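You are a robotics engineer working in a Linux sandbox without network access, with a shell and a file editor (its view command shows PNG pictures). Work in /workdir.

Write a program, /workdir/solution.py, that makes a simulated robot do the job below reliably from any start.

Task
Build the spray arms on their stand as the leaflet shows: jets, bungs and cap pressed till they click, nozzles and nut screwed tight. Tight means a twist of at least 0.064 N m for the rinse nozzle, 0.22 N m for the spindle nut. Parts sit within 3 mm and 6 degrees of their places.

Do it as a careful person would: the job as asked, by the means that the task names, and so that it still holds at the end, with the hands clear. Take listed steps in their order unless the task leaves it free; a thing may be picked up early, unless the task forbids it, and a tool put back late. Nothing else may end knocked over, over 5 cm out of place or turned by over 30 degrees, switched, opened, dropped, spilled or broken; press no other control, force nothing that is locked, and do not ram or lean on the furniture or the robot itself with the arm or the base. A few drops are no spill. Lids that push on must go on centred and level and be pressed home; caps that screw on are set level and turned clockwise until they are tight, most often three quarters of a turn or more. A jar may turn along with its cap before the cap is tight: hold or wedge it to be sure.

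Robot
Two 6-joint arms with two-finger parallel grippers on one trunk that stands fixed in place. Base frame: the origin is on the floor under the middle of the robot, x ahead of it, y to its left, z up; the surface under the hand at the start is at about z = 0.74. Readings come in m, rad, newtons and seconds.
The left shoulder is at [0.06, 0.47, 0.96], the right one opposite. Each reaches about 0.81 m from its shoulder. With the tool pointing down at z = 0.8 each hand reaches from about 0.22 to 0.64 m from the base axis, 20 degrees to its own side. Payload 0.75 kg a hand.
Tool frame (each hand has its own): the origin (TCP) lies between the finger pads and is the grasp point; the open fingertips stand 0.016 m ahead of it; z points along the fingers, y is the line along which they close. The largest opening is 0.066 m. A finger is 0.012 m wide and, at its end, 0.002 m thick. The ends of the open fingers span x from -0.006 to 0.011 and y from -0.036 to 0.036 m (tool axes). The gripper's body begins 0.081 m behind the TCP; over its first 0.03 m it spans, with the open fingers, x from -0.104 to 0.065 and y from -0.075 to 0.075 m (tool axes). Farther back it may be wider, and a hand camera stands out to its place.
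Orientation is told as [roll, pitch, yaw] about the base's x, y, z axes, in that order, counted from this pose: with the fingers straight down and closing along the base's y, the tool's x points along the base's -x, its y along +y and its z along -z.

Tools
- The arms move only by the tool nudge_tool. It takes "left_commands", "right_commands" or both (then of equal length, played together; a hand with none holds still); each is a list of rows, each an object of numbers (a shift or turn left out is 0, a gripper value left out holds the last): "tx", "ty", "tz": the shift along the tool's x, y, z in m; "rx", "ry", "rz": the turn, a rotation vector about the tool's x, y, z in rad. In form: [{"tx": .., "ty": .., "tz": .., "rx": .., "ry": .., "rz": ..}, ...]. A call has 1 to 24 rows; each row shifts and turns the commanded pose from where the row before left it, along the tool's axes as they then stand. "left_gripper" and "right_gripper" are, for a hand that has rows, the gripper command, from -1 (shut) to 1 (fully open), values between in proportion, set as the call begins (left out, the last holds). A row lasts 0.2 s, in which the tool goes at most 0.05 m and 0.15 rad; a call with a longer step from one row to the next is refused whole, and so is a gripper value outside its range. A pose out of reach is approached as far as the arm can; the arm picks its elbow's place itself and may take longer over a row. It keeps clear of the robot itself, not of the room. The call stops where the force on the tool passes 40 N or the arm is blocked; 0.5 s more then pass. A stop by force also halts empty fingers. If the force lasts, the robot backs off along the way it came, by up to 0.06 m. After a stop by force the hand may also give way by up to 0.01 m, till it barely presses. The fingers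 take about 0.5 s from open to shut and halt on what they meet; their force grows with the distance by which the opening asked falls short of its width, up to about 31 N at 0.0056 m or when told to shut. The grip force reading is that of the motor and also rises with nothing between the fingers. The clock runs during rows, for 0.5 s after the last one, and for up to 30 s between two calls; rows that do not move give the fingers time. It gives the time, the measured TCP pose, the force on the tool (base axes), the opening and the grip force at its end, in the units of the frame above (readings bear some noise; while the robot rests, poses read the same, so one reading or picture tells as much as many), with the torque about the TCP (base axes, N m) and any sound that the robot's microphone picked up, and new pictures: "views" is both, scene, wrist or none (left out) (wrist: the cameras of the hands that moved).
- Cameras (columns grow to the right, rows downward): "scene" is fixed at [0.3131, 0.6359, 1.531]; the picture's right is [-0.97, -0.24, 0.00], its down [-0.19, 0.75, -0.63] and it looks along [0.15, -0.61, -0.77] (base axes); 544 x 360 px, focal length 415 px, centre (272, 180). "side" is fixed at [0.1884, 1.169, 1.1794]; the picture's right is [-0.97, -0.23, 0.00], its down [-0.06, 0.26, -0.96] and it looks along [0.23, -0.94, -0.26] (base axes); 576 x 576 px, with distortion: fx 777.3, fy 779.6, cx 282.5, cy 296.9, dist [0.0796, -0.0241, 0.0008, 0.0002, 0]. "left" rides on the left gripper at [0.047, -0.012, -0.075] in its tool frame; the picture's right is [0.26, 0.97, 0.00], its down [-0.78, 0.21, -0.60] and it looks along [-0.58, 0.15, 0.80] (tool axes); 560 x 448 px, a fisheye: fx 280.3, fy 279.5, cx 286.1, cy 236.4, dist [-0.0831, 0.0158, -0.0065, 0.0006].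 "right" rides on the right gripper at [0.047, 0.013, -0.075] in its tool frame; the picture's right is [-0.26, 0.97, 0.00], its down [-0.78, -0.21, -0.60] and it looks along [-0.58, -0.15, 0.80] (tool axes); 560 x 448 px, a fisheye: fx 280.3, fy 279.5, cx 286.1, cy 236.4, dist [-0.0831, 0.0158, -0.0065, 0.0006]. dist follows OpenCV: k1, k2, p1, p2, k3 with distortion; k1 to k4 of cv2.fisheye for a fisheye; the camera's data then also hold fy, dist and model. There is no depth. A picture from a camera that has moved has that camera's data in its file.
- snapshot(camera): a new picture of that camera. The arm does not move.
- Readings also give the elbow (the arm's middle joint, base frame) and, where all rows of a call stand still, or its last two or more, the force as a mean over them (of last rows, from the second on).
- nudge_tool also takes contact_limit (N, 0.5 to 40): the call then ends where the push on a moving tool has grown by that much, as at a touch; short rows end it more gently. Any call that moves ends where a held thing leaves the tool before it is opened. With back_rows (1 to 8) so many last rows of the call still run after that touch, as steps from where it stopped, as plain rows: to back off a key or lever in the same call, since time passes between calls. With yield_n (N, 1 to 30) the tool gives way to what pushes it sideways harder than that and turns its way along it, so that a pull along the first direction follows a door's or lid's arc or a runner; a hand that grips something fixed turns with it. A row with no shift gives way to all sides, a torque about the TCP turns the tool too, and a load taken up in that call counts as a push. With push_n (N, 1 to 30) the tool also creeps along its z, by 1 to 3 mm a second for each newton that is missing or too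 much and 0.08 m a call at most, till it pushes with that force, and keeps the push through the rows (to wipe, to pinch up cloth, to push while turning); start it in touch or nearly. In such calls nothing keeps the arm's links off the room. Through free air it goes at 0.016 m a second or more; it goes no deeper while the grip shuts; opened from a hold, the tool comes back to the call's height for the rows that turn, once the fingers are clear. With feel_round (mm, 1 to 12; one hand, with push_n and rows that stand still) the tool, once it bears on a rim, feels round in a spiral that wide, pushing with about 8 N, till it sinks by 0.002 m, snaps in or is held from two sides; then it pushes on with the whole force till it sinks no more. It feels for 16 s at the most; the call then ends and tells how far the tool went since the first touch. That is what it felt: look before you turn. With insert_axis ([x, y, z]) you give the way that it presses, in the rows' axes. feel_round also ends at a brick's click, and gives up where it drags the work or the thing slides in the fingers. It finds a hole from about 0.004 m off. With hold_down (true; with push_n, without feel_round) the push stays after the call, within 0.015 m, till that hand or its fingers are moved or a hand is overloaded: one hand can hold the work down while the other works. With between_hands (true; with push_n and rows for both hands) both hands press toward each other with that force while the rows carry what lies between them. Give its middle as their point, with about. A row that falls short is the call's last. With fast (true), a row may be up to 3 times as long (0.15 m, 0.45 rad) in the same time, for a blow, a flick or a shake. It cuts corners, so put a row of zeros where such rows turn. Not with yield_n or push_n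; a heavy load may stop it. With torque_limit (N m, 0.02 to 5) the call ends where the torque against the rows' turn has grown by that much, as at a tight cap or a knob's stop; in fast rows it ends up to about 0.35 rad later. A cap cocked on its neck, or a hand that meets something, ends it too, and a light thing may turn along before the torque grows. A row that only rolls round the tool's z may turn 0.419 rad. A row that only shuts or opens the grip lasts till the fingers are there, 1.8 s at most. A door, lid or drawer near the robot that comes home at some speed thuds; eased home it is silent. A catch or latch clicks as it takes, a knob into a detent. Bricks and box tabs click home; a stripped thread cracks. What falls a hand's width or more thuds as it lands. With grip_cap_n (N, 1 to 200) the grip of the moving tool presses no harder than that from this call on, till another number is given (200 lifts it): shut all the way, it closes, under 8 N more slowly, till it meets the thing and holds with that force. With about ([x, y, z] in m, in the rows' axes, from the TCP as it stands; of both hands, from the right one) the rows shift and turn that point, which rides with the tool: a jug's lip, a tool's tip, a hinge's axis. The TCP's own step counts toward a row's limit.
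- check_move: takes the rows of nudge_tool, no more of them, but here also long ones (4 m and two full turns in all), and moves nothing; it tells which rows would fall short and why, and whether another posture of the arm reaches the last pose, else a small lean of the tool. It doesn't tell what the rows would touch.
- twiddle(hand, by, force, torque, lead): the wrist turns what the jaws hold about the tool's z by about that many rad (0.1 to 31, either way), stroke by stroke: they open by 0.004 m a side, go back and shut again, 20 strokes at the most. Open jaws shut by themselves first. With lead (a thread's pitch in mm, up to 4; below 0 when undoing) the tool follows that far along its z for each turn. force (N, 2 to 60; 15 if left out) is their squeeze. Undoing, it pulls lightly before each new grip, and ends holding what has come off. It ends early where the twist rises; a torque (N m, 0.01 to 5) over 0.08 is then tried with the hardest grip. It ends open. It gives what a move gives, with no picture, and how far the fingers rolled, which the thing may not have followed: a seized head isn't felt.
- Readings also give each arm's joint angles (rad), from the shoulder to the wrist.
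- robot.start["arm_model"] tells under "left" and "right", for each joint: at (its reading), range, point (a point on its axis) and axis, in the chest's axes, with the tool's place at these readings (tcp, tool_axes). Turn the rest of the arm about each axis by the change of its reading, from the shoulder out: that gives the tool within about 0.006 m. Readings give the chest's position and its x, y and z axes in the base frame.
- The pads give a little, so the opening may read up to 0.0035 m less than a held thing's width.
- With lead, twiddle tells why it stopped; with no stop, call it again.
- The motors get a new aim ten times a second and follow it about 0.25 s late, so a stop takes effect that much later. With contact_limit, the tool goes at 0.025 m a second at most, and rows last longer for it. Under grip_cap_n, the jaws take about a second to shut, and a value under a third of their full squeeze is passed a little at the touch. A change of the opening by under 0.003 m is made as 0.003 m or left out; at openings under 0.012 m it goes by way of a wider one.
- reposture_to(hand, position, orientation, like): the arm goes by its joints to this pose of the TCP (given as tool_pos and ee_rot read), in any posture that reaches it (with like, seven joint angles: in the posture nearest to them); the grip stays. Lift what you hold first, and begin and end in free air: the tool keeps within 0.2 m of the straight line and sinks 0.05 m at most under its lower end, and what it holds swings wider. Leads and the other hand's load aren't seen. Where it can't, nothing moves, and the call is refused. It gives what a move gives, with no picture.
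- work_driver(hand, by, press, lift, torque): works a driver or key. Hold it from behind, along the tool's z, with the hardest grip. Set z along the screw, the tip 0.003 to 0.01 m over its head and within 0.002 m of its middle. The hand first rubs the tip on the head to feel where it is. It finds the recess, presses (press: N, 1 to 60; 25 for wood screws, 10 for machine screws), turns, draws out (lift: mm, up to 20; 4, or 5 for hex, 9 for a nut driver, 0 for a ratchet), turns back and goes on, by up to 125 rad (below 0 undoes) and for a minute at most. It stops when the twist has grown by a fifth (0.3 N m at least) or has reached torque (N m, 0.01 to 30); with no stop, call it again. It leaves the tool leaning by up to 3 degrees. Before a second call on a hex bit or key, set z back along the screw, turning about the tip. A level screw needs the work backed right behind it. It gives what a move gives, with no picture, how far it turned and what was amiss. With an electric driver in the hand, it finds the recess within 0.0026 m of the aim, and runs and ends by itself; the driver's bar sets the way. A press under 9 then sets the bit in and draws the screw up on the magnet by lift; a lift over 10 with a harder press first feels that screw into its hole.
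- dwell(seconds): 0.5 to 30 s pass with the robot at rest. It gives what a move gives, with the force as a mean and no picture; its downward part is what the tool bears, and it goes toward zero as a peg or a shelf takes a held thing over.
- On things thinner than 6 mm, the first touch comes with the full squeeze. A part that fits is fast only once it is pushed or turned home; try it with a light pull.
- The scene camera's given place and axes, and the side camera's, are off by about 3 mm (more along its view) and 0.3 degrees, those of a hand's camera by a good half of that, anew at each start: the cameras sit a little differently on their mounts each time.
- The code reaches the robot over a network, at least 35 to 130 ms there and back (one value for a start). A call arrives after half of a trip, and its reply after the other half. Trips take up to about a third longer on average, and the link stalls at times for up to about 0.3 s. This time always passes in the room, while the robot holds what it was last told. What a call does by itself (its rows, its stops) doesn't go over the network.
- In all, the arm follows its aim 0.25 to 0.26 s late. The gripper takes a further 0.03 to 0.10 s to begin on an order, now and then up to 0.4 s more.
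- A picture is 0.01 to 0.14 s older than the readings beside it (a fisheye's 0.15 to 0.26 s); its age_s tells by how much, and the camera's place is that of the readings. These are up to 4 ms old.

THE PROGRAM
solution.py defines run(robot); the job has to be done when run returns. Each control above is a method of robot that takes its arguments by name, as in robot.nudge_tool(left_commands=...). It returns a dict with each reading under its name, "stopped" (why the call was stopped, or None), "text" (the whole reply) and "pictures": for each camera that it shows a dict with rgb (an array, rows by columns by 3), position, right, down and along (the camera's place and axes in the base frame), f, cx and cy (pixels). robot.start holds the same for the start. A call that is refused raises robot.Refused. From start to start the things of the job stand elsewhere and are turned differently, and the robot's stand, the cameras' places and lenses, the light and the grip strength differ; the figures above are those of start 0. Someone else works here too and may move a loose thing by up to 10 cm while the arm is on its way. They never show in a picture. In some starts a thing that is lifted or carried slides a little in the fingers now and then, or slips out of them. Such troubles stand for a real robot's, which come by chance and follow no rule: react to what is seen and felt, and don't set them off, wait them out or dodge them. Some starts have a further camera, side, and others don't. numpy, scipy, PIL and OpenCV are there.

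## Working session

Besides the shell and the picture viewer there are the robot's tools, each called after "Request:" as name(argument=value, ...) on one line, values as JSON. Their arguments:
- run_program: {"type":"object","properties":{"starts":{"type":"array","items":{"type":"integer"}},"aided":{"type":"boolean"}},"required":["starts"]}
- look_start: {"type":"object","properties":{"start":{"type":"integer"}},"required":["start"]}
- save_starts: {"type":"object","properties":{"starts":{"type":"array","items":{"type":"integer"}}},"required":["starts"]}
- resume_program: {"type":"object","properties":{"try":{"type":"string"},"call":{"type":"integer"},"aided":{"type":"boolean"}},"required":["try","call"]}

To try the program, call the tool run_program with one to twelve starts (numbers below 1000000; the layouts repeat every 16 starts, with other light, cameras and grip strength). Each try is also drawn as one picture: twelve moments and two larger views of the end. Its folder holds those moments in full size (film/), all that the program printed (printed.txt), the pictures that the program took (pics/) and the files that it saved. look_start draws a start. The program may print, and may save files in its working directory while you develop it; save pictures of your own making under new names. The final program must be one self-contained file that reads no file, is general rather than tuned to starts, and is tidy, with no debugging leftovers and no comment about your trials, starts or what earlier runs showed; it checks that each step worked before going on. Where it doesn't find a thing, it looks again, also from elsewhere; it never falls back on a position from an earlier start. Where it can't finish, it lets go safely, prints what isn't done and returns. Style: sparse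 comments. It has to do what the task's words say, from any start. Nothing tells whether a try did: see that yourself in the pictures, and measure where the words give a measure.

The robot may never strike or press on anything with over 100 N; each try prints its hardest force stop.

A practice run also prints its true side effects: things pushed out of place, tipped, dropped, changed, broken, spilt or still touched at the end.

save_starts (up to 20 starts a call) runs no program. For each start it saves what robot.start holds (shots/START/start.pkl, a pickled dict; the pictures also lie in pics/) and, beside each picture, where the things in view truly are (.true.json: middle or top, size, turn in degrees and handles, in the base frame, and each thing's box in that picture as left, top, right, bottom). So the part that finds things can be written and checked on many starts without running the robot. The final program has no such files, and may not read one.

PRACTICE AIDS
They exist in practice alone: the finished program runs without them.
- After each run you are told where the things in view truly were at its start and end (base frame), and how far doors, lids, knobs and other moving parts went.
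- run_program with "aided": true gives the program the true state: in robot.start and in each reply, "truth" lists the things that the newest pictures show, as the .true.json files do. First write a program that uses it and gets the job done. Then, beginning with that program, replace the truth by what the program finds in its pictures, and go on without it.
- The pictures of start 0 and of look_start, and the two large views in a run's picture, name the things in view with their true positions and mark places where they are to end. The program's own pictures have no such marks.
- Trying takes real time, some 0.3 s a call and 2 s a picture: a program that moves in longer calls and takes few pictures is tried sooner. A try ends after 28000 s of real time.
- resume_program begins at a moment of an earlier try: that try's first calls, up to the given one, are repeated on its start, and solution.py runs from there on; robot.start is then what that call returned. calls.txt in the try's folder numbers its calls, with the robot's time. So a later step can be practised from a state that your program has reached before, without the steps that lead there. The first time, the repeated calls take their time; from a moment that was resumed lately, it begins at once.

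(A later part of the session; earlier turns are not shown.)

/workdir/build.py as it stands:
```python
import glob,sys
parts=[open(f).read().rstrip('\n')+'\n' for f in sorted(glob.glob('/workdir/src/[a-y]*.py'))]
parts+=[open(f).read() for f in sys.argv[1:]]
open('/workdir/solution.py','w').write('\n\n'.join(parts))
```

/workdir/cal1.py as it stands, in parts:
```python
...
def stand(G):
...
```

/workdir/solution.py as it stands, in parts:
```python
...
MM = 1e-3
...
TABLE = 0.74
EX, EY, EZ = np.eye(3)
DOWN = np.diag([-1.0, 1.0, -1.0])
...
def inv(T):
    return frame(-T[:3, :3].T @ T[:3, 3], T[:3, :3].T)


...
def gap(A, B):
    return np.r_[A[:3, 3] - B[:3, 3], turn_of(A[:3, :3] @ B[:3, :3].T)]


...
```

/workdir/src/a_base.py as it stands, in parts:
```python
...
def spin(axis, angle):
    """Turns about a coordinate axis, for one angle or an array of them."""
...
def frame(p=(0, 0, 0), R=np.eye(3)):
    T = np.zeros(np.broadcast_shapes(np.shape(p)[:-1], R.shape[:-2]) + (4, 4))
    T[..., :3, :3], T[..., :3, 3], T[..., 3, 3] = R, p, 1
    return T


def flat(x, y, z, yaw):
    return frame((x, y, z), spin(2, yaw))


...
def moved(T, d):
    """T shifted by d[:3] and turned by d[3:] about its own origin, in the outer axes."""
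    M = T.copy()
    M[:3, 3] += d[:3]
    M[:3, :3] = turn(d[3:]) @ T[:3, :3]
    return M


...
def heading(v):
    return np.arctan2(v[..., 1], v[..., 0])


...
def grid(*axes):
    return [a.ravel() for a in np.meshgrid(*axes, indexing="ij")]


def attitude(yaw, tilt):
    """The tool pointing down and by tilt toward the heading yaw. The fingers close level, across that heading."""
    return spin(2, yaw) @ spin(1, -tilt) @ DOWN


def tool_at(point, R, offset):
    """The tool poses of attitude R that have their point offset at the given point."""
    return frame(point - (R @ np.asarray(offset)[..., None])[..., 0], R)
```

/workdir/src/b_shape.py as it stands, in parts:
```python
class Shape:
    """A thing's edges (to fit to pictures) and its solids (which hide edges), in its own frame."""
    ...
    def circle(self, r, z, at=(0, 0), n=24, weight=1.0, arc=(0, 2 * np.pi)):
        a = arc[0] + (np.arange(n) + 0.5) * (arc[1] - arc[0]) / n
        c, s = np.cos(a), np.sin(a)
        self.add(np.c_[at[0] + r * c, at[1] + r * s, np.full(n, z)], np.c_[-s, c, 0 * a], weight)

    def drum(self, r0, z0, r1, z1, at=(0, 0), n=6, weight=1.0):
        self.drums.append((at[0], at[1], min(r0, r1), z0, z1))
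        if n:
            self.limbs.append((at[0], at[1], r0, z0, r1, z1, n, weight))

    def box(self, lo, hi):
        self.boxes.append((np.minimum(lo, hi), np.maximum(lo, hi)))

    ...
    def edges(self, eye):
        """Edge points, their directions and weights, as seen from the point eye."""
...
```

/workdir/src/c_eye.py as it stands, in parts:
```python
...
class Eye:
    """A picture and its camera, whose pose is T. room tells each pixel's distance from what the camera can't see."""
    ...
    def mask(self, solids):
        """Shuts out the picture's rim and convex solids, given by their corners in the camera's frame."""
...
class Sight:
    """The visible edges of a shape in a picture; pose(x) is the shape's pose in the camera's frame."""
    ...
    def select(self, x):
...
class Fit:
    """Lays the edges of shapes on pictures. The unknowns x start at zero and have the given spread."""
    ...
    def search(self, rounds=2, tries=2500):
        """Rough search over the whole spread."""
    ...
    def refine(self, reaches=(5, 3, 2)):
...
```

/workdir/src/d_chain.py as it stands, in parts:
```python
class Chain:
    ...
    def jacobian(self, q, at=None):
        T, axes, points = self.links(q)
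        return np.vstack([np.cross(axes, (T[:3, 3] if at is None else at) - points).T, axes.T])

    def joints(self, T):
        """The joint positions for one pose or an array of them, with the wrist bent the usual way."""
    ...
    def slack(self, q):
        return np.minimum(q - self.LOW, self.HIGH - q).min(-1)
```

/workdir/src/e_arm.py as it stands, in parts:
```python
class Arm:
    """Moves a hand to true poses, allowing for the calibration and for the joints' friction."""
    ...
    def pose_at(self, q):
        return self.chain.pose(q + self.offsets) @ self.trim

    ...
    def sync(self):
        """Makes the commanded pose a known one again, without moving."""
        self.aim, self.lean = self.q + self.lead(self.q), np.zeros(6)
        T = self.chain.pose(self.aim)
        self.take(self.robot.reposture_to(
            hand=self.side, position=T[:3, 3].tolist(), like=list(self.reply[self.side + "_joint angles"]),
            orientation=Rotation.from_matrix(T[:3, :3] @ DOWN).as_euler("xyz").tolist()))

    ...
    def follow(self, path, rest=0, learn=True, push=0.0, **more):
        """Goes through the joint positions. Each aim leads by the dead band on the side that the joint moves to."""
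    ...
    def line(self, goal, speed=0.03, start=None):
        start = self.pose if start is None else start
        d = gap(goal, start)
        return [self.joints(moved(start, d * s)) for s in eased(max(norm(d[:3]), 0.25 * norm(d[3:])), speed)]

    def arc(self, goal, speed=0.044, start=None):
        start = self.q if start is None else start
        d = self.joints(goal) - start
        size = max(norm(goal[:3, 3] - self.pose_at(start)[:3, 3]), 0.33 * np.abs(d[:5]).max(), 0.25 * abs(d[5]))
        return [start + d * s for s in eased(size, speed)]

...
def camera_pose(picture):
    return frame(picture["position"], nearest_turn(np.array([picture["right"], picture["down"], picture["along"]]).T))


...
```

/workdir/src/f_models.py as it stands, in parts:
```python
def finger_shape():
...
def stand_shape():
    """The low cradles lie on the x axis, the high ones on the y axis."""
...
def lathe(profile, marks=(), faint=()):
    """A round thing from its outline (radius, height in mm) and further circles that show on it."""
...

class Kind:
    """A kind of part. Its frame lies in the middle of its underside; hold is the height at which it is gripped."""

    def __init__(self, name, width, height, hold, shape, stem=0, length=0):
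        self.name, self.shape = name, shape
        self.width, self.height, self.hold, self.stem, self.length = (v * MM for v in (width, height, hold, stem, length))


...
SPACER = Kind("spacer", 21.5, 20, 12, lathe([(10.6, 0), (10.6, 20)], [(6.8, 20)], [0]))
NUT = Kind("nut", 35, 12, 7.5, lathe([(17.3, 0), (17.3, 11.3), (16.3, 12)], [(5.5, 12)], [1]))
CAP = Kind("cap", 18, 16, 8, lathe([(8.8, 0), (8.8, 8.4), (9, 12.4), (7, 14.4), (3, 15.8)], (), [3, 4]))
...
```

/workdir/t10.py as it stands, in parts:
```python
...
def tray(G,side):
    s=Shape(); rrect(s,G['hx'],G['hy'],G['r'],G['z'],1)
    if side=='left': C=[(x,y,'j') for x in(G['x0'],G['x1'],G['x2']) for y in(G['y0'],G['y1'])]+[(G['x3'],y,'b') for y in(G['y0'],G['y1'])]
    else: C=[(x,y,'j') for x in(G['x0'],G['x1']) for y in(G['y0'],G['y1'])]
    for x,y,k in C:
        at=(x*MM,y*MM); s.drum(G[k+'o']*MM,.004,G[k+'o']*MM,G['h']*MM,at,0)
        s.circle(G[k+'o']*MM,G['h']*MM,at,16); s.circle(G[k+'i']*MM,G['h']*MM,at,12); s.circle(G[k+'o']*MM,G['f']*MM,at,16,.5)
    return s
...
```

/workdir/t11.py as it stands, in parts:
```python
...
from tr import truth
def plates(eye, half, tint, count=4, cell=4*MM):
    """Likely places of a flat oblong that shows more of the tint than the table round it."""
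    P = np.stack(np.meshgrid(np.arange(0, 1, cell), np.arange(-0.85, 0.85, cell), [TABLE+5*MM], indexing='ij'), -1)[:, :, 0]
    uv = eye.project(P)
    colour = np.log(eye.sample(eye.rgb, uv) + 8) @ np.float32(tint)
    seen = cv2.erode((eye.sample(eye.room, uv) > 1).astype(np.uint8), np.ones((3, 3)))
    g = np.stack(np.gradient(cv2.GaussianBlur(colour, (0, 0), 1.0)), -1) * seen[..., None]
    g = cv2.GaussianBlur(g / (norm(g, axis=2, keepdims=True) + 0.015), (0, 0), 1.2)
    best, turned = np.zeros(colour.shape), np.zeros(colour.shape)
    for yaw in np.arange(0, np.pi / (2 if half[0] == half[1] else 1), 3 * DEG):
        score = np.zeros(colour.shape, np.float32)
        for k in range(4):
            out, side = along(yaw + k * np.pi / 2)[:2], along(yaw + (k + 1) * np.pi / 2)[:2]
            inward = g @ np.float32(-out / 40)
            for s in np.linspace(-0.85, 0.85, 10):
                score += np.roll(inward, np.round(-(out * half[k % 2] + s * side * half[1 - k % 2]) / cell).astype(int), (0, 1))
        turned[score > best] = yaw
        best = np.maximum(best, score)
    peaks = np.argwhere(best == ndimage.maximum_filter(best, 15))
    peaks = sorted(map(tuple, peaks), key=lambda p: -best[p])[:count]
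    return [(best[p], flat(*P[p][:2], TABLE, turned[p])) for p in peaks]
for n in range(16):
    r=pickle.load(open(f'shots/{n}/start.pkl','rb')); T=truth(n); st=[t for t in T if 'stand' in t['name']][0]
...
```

```bash
cd /workdir && python3 - <<'E'
s=open('t11.py').read(); f=s[s.index('def plates'):s.index('for n in range(16)')]
open('src/h_look.py','w').write(f)
s=open('src/f_models.py').read()
a=s.index('class Kind:')
s=s[:a]+'''def tray(collars, pegs=()):
    s = Shape()
    x, y, r, z = 163 * MM, 99.7 * MM, 13 * MM, 4.5 * MM
    for k, (u, v) in enumerate(((1, 1), (-1, 1), (-1, -1), (1, -1))):
        s.circle(r, z, (u * (x - r), v * (y - r)), 4, arc=(k * np.pi / 2, (k + 1) * np.pi / 2))
    s.box((-x, -y, 0), (x, y, 4 * MM))
    for k in (-1, 1):
        s.line((r - x, k * y, z), (x - r, k * y, z), 7 * MM)
        s.line((k * x, r - y, z), (k * x, y - r, z), 7 * MM)
    for a, b, outer, inner in np.array(collars) * MM:
        s.drum(outer, 4 * MM, outer, 13 * MM, (a, b), 0)
        s.circle(outer, 13 * MM, (a, b), 14, 0.6)
        s.circle(inner, 13 * MM, (a, b), 10, 0.6)
        s.circle(outer, 4 * MM, (a, b), 14, 0.3)
    for at in np.reshape(pegs, (-1, 2)) * MM:
        s.drum(13 * MM, 4 * MM, 13 * MM, 11 * MM, at, 0)
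        s.drum(5 * MM, 11 * MM, 5 * MM, 17 * MM, at, 0)
    return s


'''+s[a:]+'''STAND = Kind("stand", 220, 121, 0, stand_shape(), length=220)
TRAYS = (Kind("tray", 200, 4, 0, tray([(x, y, 8.6, 4.7) for x in (-75, -25, 25) for y in (-59.5, -14.5)]
                                      + [(80, y, 10.5, 6.6) for y in (-59.5, -14.5)]), length=326),
         Kind("tray", 200, 4, 0, tray([(x, y, 8.1, 4.5) for x in (-100, -55) for y in (60, 12)],
                                      [(0, 64), (0, 10)]), length=326))


class Thing:
    def __init__(self, kind, T):
        self.kind, self.T = kind, T
'''
s=s.replace('''NUT = Kind("nut", 35, 12, 7.5, lathe([(17.3, 0), (17.3, 11.3), (16.3, 12)], [(5.5, 12)], [1]))''','''NUT = Kind("nut", 35, 16, 12, lathe([(14, 0), (14, 4), (17.3, 4), (17.3, 15.3), (16.3, 16)], [(5.5, 16)], [0, 1, 3]))''')
open('src/f_models.py','w').write(s)
E
cat > src/g_cal.py <<'E'
def fit_mount(arm, eyes):
    """Finds the camera's true place on the tool from the fingers' edges."""
    nominal, shape, sights = arm.mount, finger_shape(), []
    for eye in eyes:
        eye.mask([])
        for side in (-1, 1):
            finger = frame(EY * side * eye.opening / 2, np.diag([1.0, side, 1.0]))
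            sights.append(Sight(eye, shape, lambda x, F=finger: inv(moved(nominal, x)) @ F))
    fit = Fit(sights, [2 * MM] * 3 + [0.002] * 3).search().refine()
    arm.mount = moved(nominal, fit.x)
    return fit.share


def cross_matrix(v):
    return np.cross(np.eye(3), v)


class Calibration:
    """Finds both arms' joint offsets, and the places of marks that rest on the table, from sightings of these."""

    ARM = [0.025, 0.025, 0.025, 0.05, 0.05, 0.05] + [0.7 * MM] * 3 + [0.004] * 3
    NOISE = np.diag([0.6 * MM] * 3 + [0.002] * 3) ** 2

    def __init__(self, arms):
        self.arms, self.marks, self.sightings = arms, [], []
        self.x, self.mean, self.spread = np.zeros(24), np.zeros(24), np.array(self.ARM * 2)
        self.cov = np.diag(self.spread ** 2)

    def add_mark(self, thing, spread):
        self.marks.append(thing)
        place = np.r_[thing.T[:2, 3], heading(thing.T[:3, 0])]
        self.x, self.mean = np.r_[self.x, place], np.r_[self.mean, place]
        self.spread = np.r_[self.spread, spread, spread, 4 * spread]
        self.solve()

    def slopes(self, arm, q, mark):
        """The camera's pose, and how its gap to a pose that rides on the mark changes with the unknowns."""
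        k, m = 12 * self.arms.index(arm), 24 + 3 * self.marks.index(mark)
        tool = arm.pose_at(q)
        camera, R = tool @ arm.mount, tool[:3, :3]
        A = np.zeros((6, len(self.x)))
        A[:, k:k + 6] = arm.chain.jacobian(q + arm.offsets, camera[:3, 3])
        A[:3, k + 6:k + 9], A[3:, k + 9:k + 12] = R, R
        A[:3, k + 9:k + 12] = -cross_matrix(camera[:3, 3] - tool[:3, 3]) @ R
        A[:2, m:m + 2] = -np.eye(2)
        A[:, m + 2] = -np.r_[np.cross(EZ, camera[:3, 3] - mark.T[:3, 3]), EZ]
        return camera, A

    def sight(self, eye, mark, least):
        """Looks for the mark in the picture, and keeps the sighting if this share of its edges is found."""
        camera, A = self.slopes(eye.arm, eye.q, mark)
        sight = Sight(eye, mark.kind.shape, lambda x: inv(moved(camera, x)) @ mark.T)
        if sight.select(np.zeros(6)) < 80:
            return 0.0
        fit = Fit([sight], A @ self.cov @ A.T + 4 * self.NOISE).search().refine()
        if fit.share > least and fit.count > 60:
            seen = inv(mark.T) @ moved(camera, fit.x)
            self.sightings.append((eye.arm, eye.q, mark, seen, np.linalg.inv(fit.cov + self.NOISE)))
        return fit.share

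    def solve(self):
        for k in range(3):
            H = np.diag(self.spread ** -2.0)
            b = H @ (self.mean - self.x)
            self.misses = []
            for arm, q, mark, seen, W in self.sightings:
                camera, A = self.slopes(arm, q, mark)
                r = gap(mark.T @ seen, camera)
                self.misses.append(np.sqrt(r @ W @ r))
                W = W / (1 + (self.misses[-1] / 6) ** 2 * (k > 0))
                H, b = H + A.T @ W @ A, b + A.T @ W @ r
            self.cov = np.linalg.inv(H)
            self.x += self.cov @ b
            for arm, x in zip(self.arms, self.x[:24].reshape(2, 12)):
                arm.offsets, arm.trim = x[:6].copy(), moved(np.eye(4), x[6:])
            for mark, x in zip(self.marks, self.x[24:].reshape(-1, 3)):
                mark.T = flat(x[0], x[1], TABLE, x[2])
E
cat > exp/s1.py <<'E'
import pickle
np.set_printoptions(precision=2,suppress=True,linewidth=200)
LOG=open('log.txt','w')
def say(*a): print(*a,file=LOG,flush=True)
def outlook(a,P,d,yaw,tilt):
    Y,Tl=grid(yaw+np.arange(-1.5,1.5,.1),np.arange(-.5,.9,.05)); T=tool_at(np.array(P),attitude(Y,Tl),EZ*d); q=a.joints(T)
    cost=(Y-yaw)**2+4*(Tl-tilt)**2+100*((a.chain.slack(q)<.12)|(T[:,2,3]<.885)|(T[:,0,3]>.55))
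    return T[cost.argmin()]
def run(robot):
    arms=[Arm(robot,s) for s in('left','right')]; D=[('start',None,robot.start)]
    def shot(a,T,tag,opening=.066):
        a.follow(a.arc(T),opening=opening,look=True,rest=2); D.append((tag,a.side,a.reply)); return a.eye()
    for a,sg in zip(arms,(1,-1)):
        eyes=[a.eye()]; a.sync(); eyes.append(shot(a,frame((.33,sg*.33,.97),DOWN),'park',.03)); say('mount',fit_mount(a,eyes))
    r=robot.snapshot(camera='scene'); D.append(('scene',None,r)); p=r['pictures']['scene']; e=Eye(p,camera_pose(p))
    sc,T=plates(e,(.11,.11),(-1,0,.8))[0]; best=None
    for k in range(2):
        U=T@frame(R=spin(2,k*np.pi/2)); f=Fit([Sight(e,STAND.shape,lambda x:inv(e.T)@moved(U,x))],[.005,.005,.003,.005,.005,.03]).search().refine(); say('scene',sc,f.share,f.x*1e3)
        if not best or f.share>best[0]: best=(f.share,moved(U,f.x))
    cal=Calibration(arms); stand=Thing(STAND,flat(*best[1][:2,3],TABLE,heading(best[1][:3,0]))); cal.add_mark(stand,.006)
    for a,sg in zip(arms,(1,-1)):
        rad=lambda P:heading(np.array(P)-a.chain.shoulder)
        views=[(stand.T[:3,3]+EZ*.03,d,y,t) for d,y,t in((.2,0,.2),(.15,.9,.3),(.15,-.9,.3))]
        views+=[((x,sg*y,TABLE),.17,w*sg,t) for x,y,w,t in((.34,.07,.7,0),(.56,.12,.3,.3),(.55,.26,-.6,.2),(.53,.44,.5,.1),(.35,.44,-.9,0),(.36,.25,1.0,-.1))]
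        for P,d,y,t in views:
            e=shot(a,outlook(a,P,d,rad(P)+y,t),'view'); s=cal.sight(e,stand,.55); cal.solve(); say(a.side,round(s,2),a.offsets*1e3,a.reply['time'])
        a.follow(a.arc(frame((.3,sg*.36,.97),DOWN)))
    say(np.array(cal.misses),cal.x[24:]); pickle.dump(D,open('D.pkl','wb'))
E
python3 build.py exp/s1.py
```

```text
(no output)
```

Request:
run_program(starts=[16,17,18,19,20,21,22,23,24,25,26,27], aided=true)

```text
start 16: the program ran to its end; ended at 85 s after 27 calls; force stops 0; side effects: none; picture: runs/024_start16/film.png
truly, at the start (base frame, m): spindle stand middle [0.46, -0.044, 0.801], turned -90.0 degrees; wide wash arm middle [0.446, 0.291, 0.753], turned 0.0 degrees; narrow rinse arm middle [0.44, -0.387, 0.751], turned 0.0 degrees; bearing ring middle [0.44, -0.268, 0.755], turned 90.0 degrees; bearing ring middle [0.44, -0.322, 0.755], turned 90.0 degrees; spacer sleeve middle [0.366, -0.335, 0.754], turned 13.0 degrees; wash jet middle [0.333, 0.218, 0.751], turned -66.0 degrees; wash jet middle [0.371, 0.179, 0.756], turned 90.0 degrees; wash jet middle [0.4, 0.249, 0.751], turned -153.0 degrees; wash jet middle [0.421, 0.179, 0.756], turned 90.0 degrees; wash jet middle [0.45, 0.223, 0.751], turned -123.0 degrees; wash jet middle [0.471, 0.179, 0.756], turned 90.0 degrees; end bung middle [0.508, 0.24, 0.754], turned -103.0 degrees; end bung middle [0.524, 0.112, 0.75], turned 56.0 degrees; rinse nozzle middle [0.284, -0.188, 0.75], turned 81.0 degrees; rinse nozzle middle [0.385, -0.449, 0.749], turned -178.0 degrees
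truly, at the end (base frame, m): spindle stand middle [0.384, -0.011, 0.801], turned -91.0 degrees; wide wash arm middle [0.446, 0.291, 0.753], turned 0.0 degrees; narrow rinse arm middle [0.44, -0.387, 0.751], turned 0.0 degrees; bearing ring middle [0.44, -0.268, 0.755], turned 90.0 degrees; bearing ring middle [0.44, -0.322, 0.755], turned 90.0 degrees; spacer sleeve middle [0.366, -0.335, 0.754], turned 13.0 degrees; wash jet middle [0.333, 0.218, 0.751], turned -66.0 degrees; wash jet middle [0.371, 0.179, 0.756], turned 90.0 degrees; wash jet middle [0.4, 0.249, 0.751], turned -153.0 degrees; wash jet middle [0.421, 0.179, 0.756], turned 90.0 degrees; wash jet middle [0.45, 0.223, 0.751], turned -123.0 degrees; wash jet middle [0.471, 0.179, 0.756], turned 90.0 degrees; end bung middle [0.508, 0.24, 0.754], turned -103.0 degrees; end bung middle [0.524, 0.112, 0.75], turned 56.0 degrees; rinse nozzle middle [0.284, -0.188, 0.75], turned 81.0 degrees; rinse nozzle middle [0.385, -0.449, 0.749], turned -178.0 degrees

start 17: the program ran to its end; ended at 79 s after 25 calls; force stops 0; side effects: none; picture: runs/024_start17/film.png
truly, at the start (base frame, m): spindle stand middle [0.57, 0.019, 0.801], turned -111.0 degrees; wide wash arm middle [0.54, 0.332, 0.753], turned 0.0 degrees; narrow rinse arm middle [0.54, -0.337, 0.751], turned 0.0 degrees; bearing ring middle [0.54, -0.218, 0.755], turned 90.0 degrees; bearing ring middle [0.54, -0.272, 0.755], turned 90.0 degrees; spacer sleeve middle [0.422, -0.248, 0.754], turned -5.0 degrees; wash jet middle [0.465, 0.265, 0.756], turned 90.0 degrees; wash jet middle [0.465, 0.22, 0.756], turned 90.0 degrees; wash jet middle [0.504, 0.432, 0.747], turned -124.0 degrees; wash jet middle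 [0.515, 0.22, 0.756], turned 90.0 degrees; wash jet middle [0.565, 0.293, 0.751], turned -54.0 degrees; wash jet middle [0.565, 0.22, 0.756], turned 90.0 degrees; end bung middle [0.62, 0.265, 0.756], turned 90.0 degrees; end bung middle [0.62, 0.22, 0.756], turned 90.0 degrees; rinse nozzle middle [0.442, -0.193, 0.754], turned -158.0 degrees; rinse nozzle middle [0.507, -0.391, 0.75], turned 79.0 degrees
truly, at the end (base frame, m): spindle stand middle [0.57, 0.019, 0.801], turned -111.0 degrees; wide wash arm middle [0.54, 0.332, 0.753], turned 0.0 degrees; narrow rinse arm middle [0.54, -0.337, 0.751], turned 0.0 degrees; bearing ring middle [0.54, -0.218, 0.755], turned 90.0 degrees; bearing ring middle [0.54, -0.272, 0.755], turned 90.0 degrees; spacer sleeve middle [0.422, -0.248, 0.754], turned -5.0 degrees; wash jet middle [0.465, 0.265, 0.756], turned 90.0 degrees; wash jet middle [0.465, 0.22, 0.756], turned 90.0 degrees; wash jet middle [0.504, 0.432, 0.747], turned -124.0 degrees; wash jet middle [0.515, 0.22, 0.756], turned 90.0 degrees; wash jet middle [0.565, 0.293, 0.751], turned -54.0 degrees; wash jet middle [0.565, 0.22, 0.756], turned 90.0 degrees; end bung middle [0.62, 0.265, 0.756], turned 90.0 degrees; end bung middle [0.62, 0.22, 0.756], turned 90.0 degrees; rinse nozzle middle [0.442, -0.193, 0.754], turned -158.0 degrees; rinse nozzle middle [0.507, -0.391, 0.75], turned 79.0 degrees

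start 18: the program ran to its end; ended at 87 s after 27 calls; force stops 0; side effects: none; picture: runs/024_start18/film.png
truly, at the start (base frame, m): spindle stand middle [0.465, 0.033, 0.801], turned -95.0 degrees; wide wash arm middle [0.44, 0.332, 0.753], turned 0.0 degrees; narrow rinse arm middle [0.44, -0.337, 0.751], turned 0.0 degrees; bearing ring middle [0.44, -0.218, 0.755], turned 90.0 degrees; bearing ring middle [0.44, -0.272, 0.755], turned 90.0 degrees; spacer sleeve middle [0.5, -0.218, 0.754], turned 90.0 degrees; wash jet middle [0.365, 0.265, 0.756], turned 90.0 degrees; wash jet middle [0.365, 0.22, 0.756], turned 90.0 degrees; wash jet middle [0.415, 0.394, 0.747], turned -167.0 degrees; wash jet middle [0.415, 0.22, 0.756], turned 90.0 degrees; wash jet middle [0.437, 0.264, 0.751], turned -62.0 degrees; wash jet middle [0.465, 0.22, 0.756], turned 90.0 degrees; end bung middle [0.52, 0.265, 0.756], turned 90.0 degrees; end bung middle [0.625, 0.13, 0.75], turned -89.0 degrees; rinse nozzle middle [0.334, -0.14, 0.75], turned 38.0 degrees; rinse nozzle middle [0.413, -0.16, 0.749], turned 2.0 degrees
truly, at the end (base frame, m): spindle stand middle [0.465, 0.033, 0.801], turned -95.0 degrees; wide wash arm middle [0.44, 0.332, 0.753], turned 0.0 degrees; narrow rinse arm middle [0.44, -0.337, 0.751], turned 0.0 degrees; bearing ring middle [0.44, -0.218, 0.755], turned 90.0 degrees; bearing ring middle [0.44, -0.272, 0.755], turned 90.0 degrees; spacer sleeve middle [0.5, -0.218, 0.754], turned 90.0 degrees; wash jet middle [0.365, 0.265, 0.756], turned 90.0 degrees; wash jet middle [0.365, 0.22, 0.756], turned 90.0 degrees; wash jet middle [0.415, 0.394, 0.747], turned -167.0 degrees; wash jet middle [0.415, 0.22, 0.756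], turned 90.0 degrees; wash jet middle [0.437, 0.264, 0.751], turned -62.0 degrees; wash jet middle [0.465, 0.22, 0.756], turned 90.0 degrees; end bung middle [0.52, 0.265, 0.756], turned 90.0 degrees; end bung middle [0.625, 0.13, 0.75], turned -89.0 degrees; rinse nozzle middle [0.334, -0.14, 0.75], turned 38.0 degrees; rinse nozzle middle [0.413, -0.16, 0.749], turned 2.0 degrees

start 19: the program ran to its end; ended at 85 s after 26 calls; force stops 0; side effects: none; picture: runs/024_start19/film.png
truly, at the start (base frame, m): spindle stand middle [0.492, -0.065, 0.801], turned 6.0 degrees; wide wash arm middle [0.435, 0.283, 0.753], turned -3.0 degrees; narrow rinse arm middle [0.44, -0.387, 0.751], turned 0.0 degrees; bearing ring middle [0.44, -0.268, 0.755], turned 90.0 degrees; bearing ring middle [0.44, -0.322, 0.755], turned 90.0 degrees; spacer sleeve middle [0.5, -0.268, 0.754], turned 90.0 degrees; wash jet middle [0.374, 0.326, 0.753], turned -70.0 degrees; wash jet middle [0.354, 0.175, 0.756], turned 87.0 degrees; wash jet middle [0.474, 0.362, 0.747], turned 8.0 degrees; wash jet middle [0.403, 0.172, 0.756], turned 87.0 degrees; wash jet middle [0.456, 0.214, 0.756], turned 87.0 degrees; wash jet middle [0.453, 0.169, 0.756], turned 87.0 degrees; end bung middle [0.511, 0.211, 0.756], turned 87.0 degrees; end bung middle [0.588, 0.091, 0.75], turned 110.0 degrees; rinse nozzle middle [0.38, -0.214, 0.75], turned -160.0 degrees; rinse nozzle middle [0.417, -0.423, 0.754], turned 136.0 degrees
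truly, at the end (base frame, m): spindle stand middle [0.492, -0.065, 0.801], turned 6.0 degrees; wide wash arm middle [0.435, 0.283, 0.753], turned -3.0 degrees; narrow rinse arm middle [0.44, -0.387, 0.751], turned 0.0 degrees; bearing ring middle [0.44, -0.268, 0.755], turned 90.0 degrees; bearing ring middle [0.44, -0.322, 0.755], turned 90.0 degrees; spacer sleeve middle [0.5, -0.268, 0.754], turned 90.0 degrees; wash jet middle [0.374, 0.326, 0.753], turned -70.0 degrees; wash jet middle [0.354, 0.175, 0.756], turned 87.0 degrees; wash jet middle [0.474, 0.362, 0.747], turned 8.0 degrees; wash jet middle [0.403, 0.172, 0.756], turned 87.0 degrees; wash jet middle [0.456, 0.214, 0.756], turned 87.0 degrees; wash jet middle [0.453, 0.169, 0.756], turned 87.0 degrees; end bung middle [0.511, 0.211, 0.756], turned 87.0 degrees; end bung middle [0.588, 0.091, 0.75], turned 110.0 degrees; rinse nozzle middle [0.38, -0.214, 0.75], turned -160.0 degrees; rinse nozzle middle [0.417, -0.423, 0.754], turned 136.0 degrees

start 20: the program ran to its end; ended at 83 s after 26 calls; force stops 0; side effects: none; picture: runs/024_start20/film.png
truly, at the start (base frame, m): spindle stand middle [0.48, -0.089, 0.801], turned 34.0 degrees; wide wash arm middle [0.442, 0.245, 0.753], turned 0.0 degrees; narrow rinse arm middle [0.44, -0.437, 0.751], turned 0.0 degrees; bearing ring middle [0.44, -0.318, 0.755], turned 90.0 degrees; bearing ring middle [0.44, -0.372, 0.755], turned 90.0 degrees; spacer sleeve middle [0.5, -0.318, 0.754], turned 90.0 degrees; wash jet middle [0.44, 0.194, 0.751], turned 95.0 degrees; wash jet middle [0.367, 0.133, 0.756], turned 90.0 degrees; wash jet middle [0.336, 0.2, 0.751], turned 53.0 degrees; wash jet middle [0.417, 0.133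, 0.756], turned 90.0 degrees; wash jet middle [0.491, 0.19, 0.751], turned 137.0 degrees; wash jet middle [0.467, 0.133, 0.756], turned 90.0 degrees; end bung middle [0.416, 0.282, 0.754], turned -81.0 degrees; end bung middle [0.522, 0.133, 0.756], turned 90.0 degrees; rinse nozzle middle [0.395, -0.336, 0.754], turned 169.0 degrees; rinse nozzle middle [0.368, -0.264, 0.75], turned 175.0 degrees
truly, at the end (base frame, m): spindle stand middle [0.48, -0.089, 0.801], turned 34.0 degrees; wide wash arm middle [0.442, 0.245, 0.753], turned 0.0 degrees; narrow rinse arm middle [0.44, -0.437, 0.751], turned 0.0 degrees; bearing ring middle [0.44, -0.318, 0.755], turned 90.0 degrees; bearing ring middle [0.44, -0.372, 0.755], turned 90.0 degrees; spacer sleeve middle [0.5, -0.318, 0.754], turned 90.0 degrees; wash jet middle [0.44, 0.194, 0.751], turned 95.0 degrees; wash jet middle [0.367, 0.133, 0.756], turned 90.0 degrees; wash jet middle [0.336, 0.2, 0.751], turned 53.0 degrees; wash jet middle [0.417, 0.133, 0.756], turned 90.0 degrees; wash jet middle [0.491, 0.19, 0.751], turned 137.0 degrees; wash jet middle [0.467, 0.133, 0.756], turned 90.0 degrees; end bung middle [0.416, 0.282, 0.754], turned -81.0 degrees; end bung middle [0.522, 0.133, 0.756], turned 90.0 degrees; rinse nozzle middle [0.395, -0.336, 0.754], turned 169.0 degrees; rinse nozzle middle [0.368, -0.264, 0.75], turned 175.0 degrees

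start 21: the program ran to its end; ended at 89 s after 27 calls; force stops 0; side effects: none; picture: runs/024_start21/film.png
truly, at the start (base frame, m): spindle stand middle [0.485, 0.006, 0.801], turned 175.0 degrees; wide wash arm middle [0.431, 0.313, 0.753], turned 4.0 degrees; narrow rinse arm middle [0.44, -0.337, 0.751], turned 0.0 degrees; bearing ring middle [0.44, -0.218, 0.755], turned 90.0 degrees; bearing ring middle [0.44, -0.272, 0.755], turned 90.0 degrees; spacer sleeve middle [0.321, -0.194, 0.754], turned -111.0 degrees; wash jet middle [0.362, 0.266, 0.751], turned -24.0 degrees; wash jet middle [0.365, 0.195, 0.756], turned 94.0 degrees; wash jet middle [0.421, 0.396, 0.747], turned 11.0 degrees; wash jet middle [0.415, 0.199, 0.756], turned 94.0 degrees; wash jet middle [0.429, 0.248, 0.751], turned 46.0 degrees; wash jet middle [0.465, 0.203, 0.756], turned 94.0 degrees; end bung middle [0.516, 0.252, 0.756], turned 94.0 degrees; end bung middle [0.52, 0.207, 0.756], turned 94.0 degrees; rinse nozzle middle [0.476, -0.159, 0.749], turned 0.0 degrees; rinse nozzle middle [0.369, -0.155, 0.749], turned -1.0 degrees
truly, at the end (base frame, m): spindle stand middle [0.485, 0.006, 0.801], turned 175.0 degrees; wide wash arm middle [0.431, 0.313, 0.753], turned 4.0 degrees; narrow rinse arm middle [0.44, -0.337, 0.751], turned 0.0 degrees; bearing ring middle [0.44, -0.218, 0.755], turned 90.0 degrees; bearing ring middle [0.44, -0.272, 0.755], turned 90.0 degrees; spacer sleeve middle [0.321, -0.194, 0.754], turned -111.0 degrees; wash jet middle [0.362, 0.266, 0.751], turned -24.0 degrees; wash jet middle [0.365, 0.195, 0.756], turned 94.0 degrees; wash jet middle [0.421, 0.396, 0.747], turned 11.0 degrees; wash jet middle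 [0.415, 0.199, 0.756], turned 94.0 degrees; wash jet middle [0.429, 0.248, 0.751], turned 46.0 degrees; wash jet middle [0.465, 0.203, 0.756], turned 94.0 degrees; end bung middle [0.516, 0.252, 0.756], turned 94.0 degrees; end bung middle [0.52, 0.207, 0.756], turned 94.0 degrees; rinse nozzle middle [0.476, -0.159, 0.749], turned 0.0 degrees; rinse nozzle middle [0.369, -0.155, 0.749], turned -1.0 degrees

start 22: the program ran to its end; ended at 87 s after 26 calls; force stops 0; side effects: none; picture: runs/024_start22/film.png
truly, at the start (base frame, m): spindle stand middle [0.503, -0.014, 0.801], turned -62.0 degrees; wide wash arm middle [0.49, 0.332, 0.753], turned 0.0 degrees; narrow rinse arm middle [0.49, -0.337, 0.751], turned 0.0 degrees; bearing ring middle [0.49, -0.218, 0.755], turned 90.0 degrees; bearing ring middle [0.49, -0.272, 0.755], turned 90.0 degrees; spacer sleeve middle [0.55, -0.218, 0.754], turned 90.0 degrees; wash jet middle [0.483, 0.4, 0.747], turned 83.0 degrees; wash jet middle [0.415, 0.22, 0.756], turned 90.0 degrees; wash jet middle [0.377, 0.246, 0.751], turned -37.0 degrees; wash jet middle [0.465, 0.22, 0.756], turned 90.0 degrees; wash jet middle [0.461, 0.405, 0.747], turned -148.0 degrees; wash jet middle [0.515, 0.22, 0.756], turned 90.0 degrees; end bung middle [0.511, 0.413, 0.751], turned -6.0 degrees; end bung middle [0.582, 0.163, 0.75], turned 172.0 degrees; rinse nozzle middle [0.39, -0.22, 0.756], turned 90.0 degrees; rinse nozzle middle [0.561, -0.395, 0.75], turned 130.0 degrees
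truly, at the end (base frame, m): spindle stand middle [0.503, -0.014, 0.801], turned -62.0 degrees; wide wash arm middle [0.49, 0.332, 0.753], turned 0.0 degrees; narrow rinse arm middle [0.49, -0.337, 0.751], turned 0.0 degrees; bearing ring middle [0.49, -0.218, 0.755], turned 90.0 degrees; bearing ring middle [0.49, -0.272, 0.755], turned 90.0 degrees; spacer sleeve middle [0.55, -0.218, 0.754], turned 90.0 degrees; wash jet middle [0.483, 0.4, 0.747], turned 83.0 degrees; wash jet middle [0.415, 0.22, 0.756], turned 90.0 degrees; wash jet middle [0.377, 0.246, 0.751], turned -37.0 degrees; wash jet middle [0.465, 0.22, 0.756], turned 90.0 degrees; wash jet middle [0.461, 0.405, 0.747], turned -148.0 degrees; wash jet middle [0.515, 0.22, 0.756], turned 90.0 degrees; end bung middle [0.511, 0.413, 0.751], turned -6.0 degrees; end bung middle [0.582, 0.163, 0.75], turned 172.0 degrees; rinse nozzle middle [0.39, -0.22, 0.756], turned 90.0 degrees; rinse nozzle middle [0.561, -0.395, 0.75], turned 130.0 degrees

start 23: the program ran to its end; ended at 89 s after 27 calls; force stops 0; side effects: none; picture: runs/024_start23/film.png
truly, at the start (base frame, m): spindle stand middle [0.472, -0.025, 0.801], turned -85.0 degrees; wide wash arm middle [0.44, 0.282, 0.753], turned 0.0 degrees; narrow rinse arm middle [0.44, -0.387, 0.751], turned 0.0 degrees; bearing ring middle [0.44, -0.268, 0.755], turned 90.0 degrees; bearing ring middle [0.44, -0.322, 0.755], turned 90.0 degrees; spacer sleeve middle [0.5, -0.215, 0.75], turned 0.0 degrees; wash jet middle [0.365, 0.215, 0.756], turned 90.0 degrees; wash jet middle [0.365, 0.17, 0.756], turned 90.0 degrees; wash jet middle [0.48, 0.344, 0.747], turned 98.0 degrees; wash jet middle [0.415, 0.17,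 0.756], turned 90.0 degrees; wash jet middle [0.465, 0.215, 0.756], turned 90.0 degrees; wash jet middle [0.465, 0.17, 0.756], turned 90.0 degrees; end bung middle [0.52, 0.215, 0.756], turned 90.0 degrees; end bung middle [0.63, 0.092, 0.75], turned 41.0 degrees; rinse nozzle middle [0.315, -0.297, 0.754], turned 128.0 degrees; rinse nozzle middle [0.406, -0.197, 0.75], turned -8.0 degrees
truly, at the end (base frame, m): spindle stand middle [0.472, -0.025, 0.801], turned -85.0 degrees; wide wash arm middle [0.44, 0.282, 0.753], turned 0.0 degrees; narrow rinse arm middle [0.44, -0.387, 0.751], turned 0.0 degrees; bearing ring middle [0.44, -0.268, 0.755], turned 90.0 degrees; bearing ring middle [0.44, -0.322, 0.755], turned 90.0 degrees; spacer sleeve middle [0.5, -0.215, 0.75], turned 0.0 degrees; wash jet middle [0.365, 0.215, 0.756], turned 90.0 degrees; wash jet middle [0.365, 0.17, 0.756], turned 90.0 degrees; wash jet middle [0.48, 0.344, 0.747], turned 98.0 degrees; wash jet middle [0.415, 0.17, 0.756], turned 90.0 degrees; wash jet middle [0.465, 0.215, 0.756], turned 90.0 degrees; wash jet middle [0.465, 0.17, 0.756], turned 90.0 degrees; end bung middle [0.52, 0.215, 0.756], turned 90.0 degrees; end bung middle [0.63, 0.092, 0.75], turned 41.0 degrees; rinse nozzle middle [0.315, -0.297, 0.754], turned 128.0 degrees; rinse nozzle middle [0.406, -0.197, 0.75], turned -8.0 degrees

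start 24: the program ran to its end; ended at 86 s after 26 calls; force stops 0; side effects: none; picture: runs/024_start24/film.png
truly, at the start (base frame, m): spindle stand middle [0.504, 0.077, 0.801], turned 6.0 degrees; wide wash arm middle [0.49, 0.382, 0.753], turned 0.0 degrees; narrow rinse arm middle [0.49, -0.287, 0.751], turned 0.0 degrees; bearing ring middle [0.491, -0.168, 0.755], turned 91.0 degrees; bearing ring middle [0.49, -0.222, 0.755], turned 90.0 degrees; spacer sleeve middle [0.492, -0.098, 0.75], turned 133.0 degrees; wash jet middle [0.434, 0.324, 0.751], turned 3.0 degrees; wash jet middle [0.415, 0.27, 0.756], turned 90.0 degrees; wash jet middle [0.534, 0.326, 0.751], turned 114.0 degrees; wash jet middle [0.465, 0.27, 0.756], turned 90.0 degrees; wash jet middle [0.532, 0.45, 0.75], turned 87.0 degrees; wash jet middle [0.515, 0.27, 0.756], turned 90.0 degrees; end bung middle [0.57, 0.315, 0.756], turned 90.0 degrees; end bung middle [0.57, 0.27, 0.756], turned 90.0 degrees; rinse nozzle middle [0.39, -0.247, 0.754], turned 106.0 degrees; rinse nozzle middle [0.38, -0.191, 0.753], turned 21.0 degrees
truly, at the end (base frame, m): spindle stand middle [0.504, 0.077, 0.801], turned 6.0 degrees; wide wash arm middle [0.49, 0.382, 0.753], turned 0.0 degrees; narrow rinse arm middle [0.49, -0.287, 0.751], turned 0.0 degrees; bearing ring middle [0.491, -0.168, 0.755], turned 91.0 degrees; bearing ring middle [0.49, -0.222, 0.755], turned 90.0 degrees; spacer sleeve middle [0.492, -0.098, 0.75], turned 133.0 degrees; wash jet middle [0.434, 0.324, 0.751], turned 3.0 degrees; wash jet middle [0.415, 0.27, 0.756], turned 90.0 degrees; wash jet middle [0.534, 0.326, 0.751], turned 114.0 degrees; wash jet middle [0.465, 0.27, 0.756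], turned 90.0 degrees; wash jet middle [0.532, 0.45, 0.75], turned 87.0 degrees; wash jet middle [0.515, 0.27, 0.756], turned 90.0 degrees; end bung middle [0.57, 0.315, 0.756], turned 90.0 degrees; end bung middle [0.57, 0.27, 0.756], turned 90.0 degrees; rinse nozzle middle [0.39, -0.247, 0.754], turned 106.0 degrees; rinse nozzle middle [0.38, -0.191, 0.753], turned 21.0 degrees

start 25: the program ran to its end; ended at 88 s after 27 calls; force stops 0; side effects: none; picture: runs/024_start25/film.png
truly, at the start (base frame, m): spindle stand middle [0.493, -0.007, 0.801], turned 9.0 degrees; wide wash arm middle [0.44, 0.332, 0.753], turned 0.0 degrees; narrow rinse arm middle [0.434, -0.34, 0.751], turned -1.0 degrees; bearing ring middle [0.435, -0.221, 0.755], turned 89.0 degrees; bearing ring middle [0.435, -0.275, 0.755], turned 89.0 degrees; spacer sleeve middle [0.504, -0.165, 0.75], turned -171.0 degrees; wash jet middle [0.467, 0.394, 0.747], turned 14.0 degrees; wash jet middle [0.365, 0.22, 0.756], turned 90.0 degrees; wash jet middle [0.415, 0.265, 0.756], turned 90.0 degrees; wash jet middle [0.415, 0.22, 0.756], turned 90.0 degrees; wash jet middle [0.463, 0.292, 0.751], turned 8.0 degrees; wash jet middle [0.465, 0.22, 0.756], turned 90.0 degrees; end bung middle [0.52, 0.265, 0.756], turned 90.0 degrees; end bung middle [0.527, 0.193, 0.754], turned -164.0 degrees; rinse nozzle middle [0.401, -0.421, 0.75], turned 157.0 degrees; rinse nozzle middle [0.395, -0.161, 0.75], turned -148.0 degrees
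truly, at the end (base frame, m): spindle stand middle [0.493, -0.007, 0.801], turned 9.0 degrees; wide wash arm middle [0.44, 0.332, 0.753], turned 0.0 degrees; narrow rinse arm middle [0.434, -0.34, 0.751], turned -1.0 degrees; bearing ring middle [0.435, -0.221, 0.755], turned 89.0 degrees; bearing ring middle [0.435, -0.275, 0.755], turned 89.0 degrees; spacer sleeve middle [0.504, -0.165, 0.75], turned -171.0 degrees; wash jet middle [0.467, 0.394, 0.747], turned 14.0 degrees; wash jet middle [0.365, 0.22, 0.756], turned 90.0 degrees; wash jet middle [0.415, 0.265, 0.756], turned 90.0 degrees; wash jet middle [0.415, 0.22, 0.756], turned 90.0 degrees; wash jet middle [0.463, 0.292, 0.751], turned 8.0 degrees; wash jet middle [0.465, 0.22, 0.756], turned 90.0 degrees; end bung middle [0.52, 0.265, 0.756], turned 90.0 degrees; end bung middle [0.527, 0.193, 0.754], turned -164.0 degrees; rinse nozzle middle [0.401, -0.421, 0.75], turned 157.0 degrees; rinse nozzle middle [0.395, -0.161, 0.75], turned -148.0 degrees

start 26: the program ran to its end; ended at 79 s after 25 calls; force stops 0; side effects: none; picture: runs/024_start26/film.png
truly, at the start (base frame, m): spindle stand middle [0.582, -0.014, 0.801], turned -89.0 degrees; wide wash arm middle [0.54, 0.332, 0.753], turned 0.0 degrees; narrow rinse arm middle [0.532, -0.342, 0.751], turned 0.0 degrees; bearing ring middle [0.533, -0.223, 0.755], turned 90.0 degrees; bearing ring middle [0.533, -0.277, 0.755], turned 90.0 degrees; spacer sleeve middle [0.567, -0.156, 0.75], turned 136.0 degrees; wash jet middle [0.448, 0.293, 0.751], turned -49.0 degrees; wash jet middle [0.465, 0.22, 0.756], turned 90.0 degrees; wash jet middle [0.515, 0.265, 0.756], turned 90.0 degrees; wash jet middle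 [0.515, 0.22, 0.756], turned 90.0 degrees; wash jet middle [0.596, 0.263, 0.751], turned -57.0 degrees; wash jet middle [0.565, 0.22, 0.756], turned 90.0 degrees; end bung middle [0.514, 0.392, 0.75], turned -110.0 degrees; end bung middle [0.653, 0.135, 0.75], turned -57.0 degrees; rinse nozzle middle [0.485, -0.247, 0.754], turned -32.0 degrees; rinse nozzle middle [0.475, -0.408, 0.749], turned 9.0 degrees
truly, at the end (base frame, m): spindle stand middle [0.582, -0.014, 0.801], turned -89.0 degrees; wide wash arm middle [0.54, 0.332, 0.753], turned 0.0 degrees; narrow rinse arm middle [0.532, -0.342, 0.751], turned 0.0 degrees; bearing ring middle [0.533, -0.223, 0.755], turned 90.0 degrees; bearing ring middle [0.533, -0.277, 0.755], turned 90.0 degrees; spacer sleeve middle [0.567, -0.156, 0.75], turned 136.0 degrees; wash jet middle [0.448, 0.293, 0.751], turned -49.0 degrees; wash jet middle [0.465, 0.22, 0.756], turned 90.0 degrees; wash jet middle [0.515, 0.265, 0.756], turned 90.0 degrees; wash jet middle [0.515, 0.22, 0.756], turned 90.0 degrees; wash jet middle [0.596, 0.263, 0.751], turned -57.0 degrees; wash jet middle [0.565, 0.22, 0.756], turned 90.0 degrees; end bung middle [0.514, 0.392, 0.75], turned -110.0 degrees; end bung middle [0.653, 0.135, 0.75], turned -57.0 degrees; rinse nozzle middle [0.485, -0.247, 0.754], turned -32.0 degrees; rinse nozzle middle [0.475, -0.408, 0.749], turned 9.0 degrees

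start 27: the program crashed; ended at 16 s after 7 calls; force stops 1, the hardest at 40 N; side effects: none; picture: runs/024_start27/film.png
truly, at the start (base frame, m): spindle stand middle [0.502, -0.026, 0.801], turned -87.0 degrees; wide wash arm middle [0.447, 0.284, 0.753], turned 4.0 degrees; narrow rinse arm middle [0.44, -0.387, 0.751], turned 0.0 degrees; bearing ring middle [0.44, -0.268, 0.755], turned 90.0 degrees; bearing ring middle [0.44, -0.322, 0.755], turned 90.0 degrees; spacer sleeve middle [0.49, -0.274, 0.754], turned 140.0 degrees; wash jet middle [0.34, 0.218, 0.751], turned -70.0 degrees; wash jet middle [0.381, 0.167, 0.756], turned 94.0 degrees; wash jet middle [0.449, 0.21, 0.751], turned -28.0 degrees; wash jet middle [0.431, 0.171, 0.756], turned 94.0 degrees; wash jet middle [0.437, 0.366, 0.747], turned 15.0 degrees; wash jet middle [0.48, 0.174, 0.756], turned 94.0 degrees; end bung middle [0.509, 0.23, 0.754], turned 4.0 degrees; end bung middle [0.529, 0.108, 0.751], turned 172.0 degrees; rinse nozzle middle [0.5, -0.199, 0.75], turned -44.0 degrees; rinse nozzle middle [0.351, -0.25, 0.754], turned -87.0 degrees
truly, at the end (base frame, m): spindle stand middle [0.502, -0.026, 0.801], turned -87.0 degrees; wide wash arm middle [0.447, 0.284, 0.753], turned 4.0 degrees; narrow rinse arm middle [0.44, -0.387, 0.751], turned 0.0 degrees; bearing ring middle [0.44, -0.268, 0.755], turned 90.0 degrees; bearing ring middle [0.44, -0.322, 0.755], turned 90.0 degrees; spacer sleeve middle [0.49, -0.274, 0.754], turned 140.0 degrees; wash jet middle [0.34, 0.218, 0.751], turned -70.0 degrees; wash jet middle [0.381, 0.167, 0.756], turned 94.0 degrees; wash jet middle [0.449, 0.21, 0.751], turned -28.0 degrees; wash jet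 middle [0.431, 0.171, 0.756], turned 94.0 degrees; wash jet middle [0.437, 0.366, 0.747], turned 15.0 degrees; wash jet middle [0.48, 0.174, 0.756], turned 94.0 degrees; end bung middle [0.509, 0.23, 0.754], turned 4.0 degrees; end bung middle [0.529, 0.108, 0.751], turned 172.0 degrees; rinse nozzle middle [0.5, -0.199, 0.75], turned -44.0 degrees; rinse nozzle middle [0.351, -0.25, 0.754], turned -87.0 degrees
Traceback (most recent call last):
  File "solution.py", line 862, in run
    e=shot(a,outlook(a,P,d,rad(P)+y,t),'view'); s=cal.sight(e,stand,.55); cal.solve(); say(a.side,round(s,2),a.offsets*1e3,a.reply['time'])
  File "solution.py", line 848, in shot
    a.follow(a.arc(T),opening=opening,look=True,rest=2); D.append((tag,a.side,a.reply)); return a.eye()
    ~~~~~~~~^^^^^^^^^^^^^^^^^^^^^^^^^^^^^^^^^^^^^^^^^^^
  File "solution.py", line 552, in follow
    self.send(split(self.chain, self.aim, aims, 2.9 if more.get("fast") else 1) + aims[-1:] * rest, **more)
    ~~~~~~~~~^^^^^^^^^^^^^^^^^^^^^^^^^^^^^^^^^^^^^^^^^^^^^^^^^^^^^^^^^^^^^^^^^^^^^^^^^^^^^^^^^^^^^^^^^^^^^^
  File "solution.py", line 539, in send
    raise Trouble(f"the {self.side} arm was stopped: {self.reply['stopped']}")
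<run_path>.Trouble: the left arm was stopped: stopped in row 14 (left hand): the force on the tool passed its limit at 40 N (the readings are from after the stop); the commanded pose is now the measured one
```

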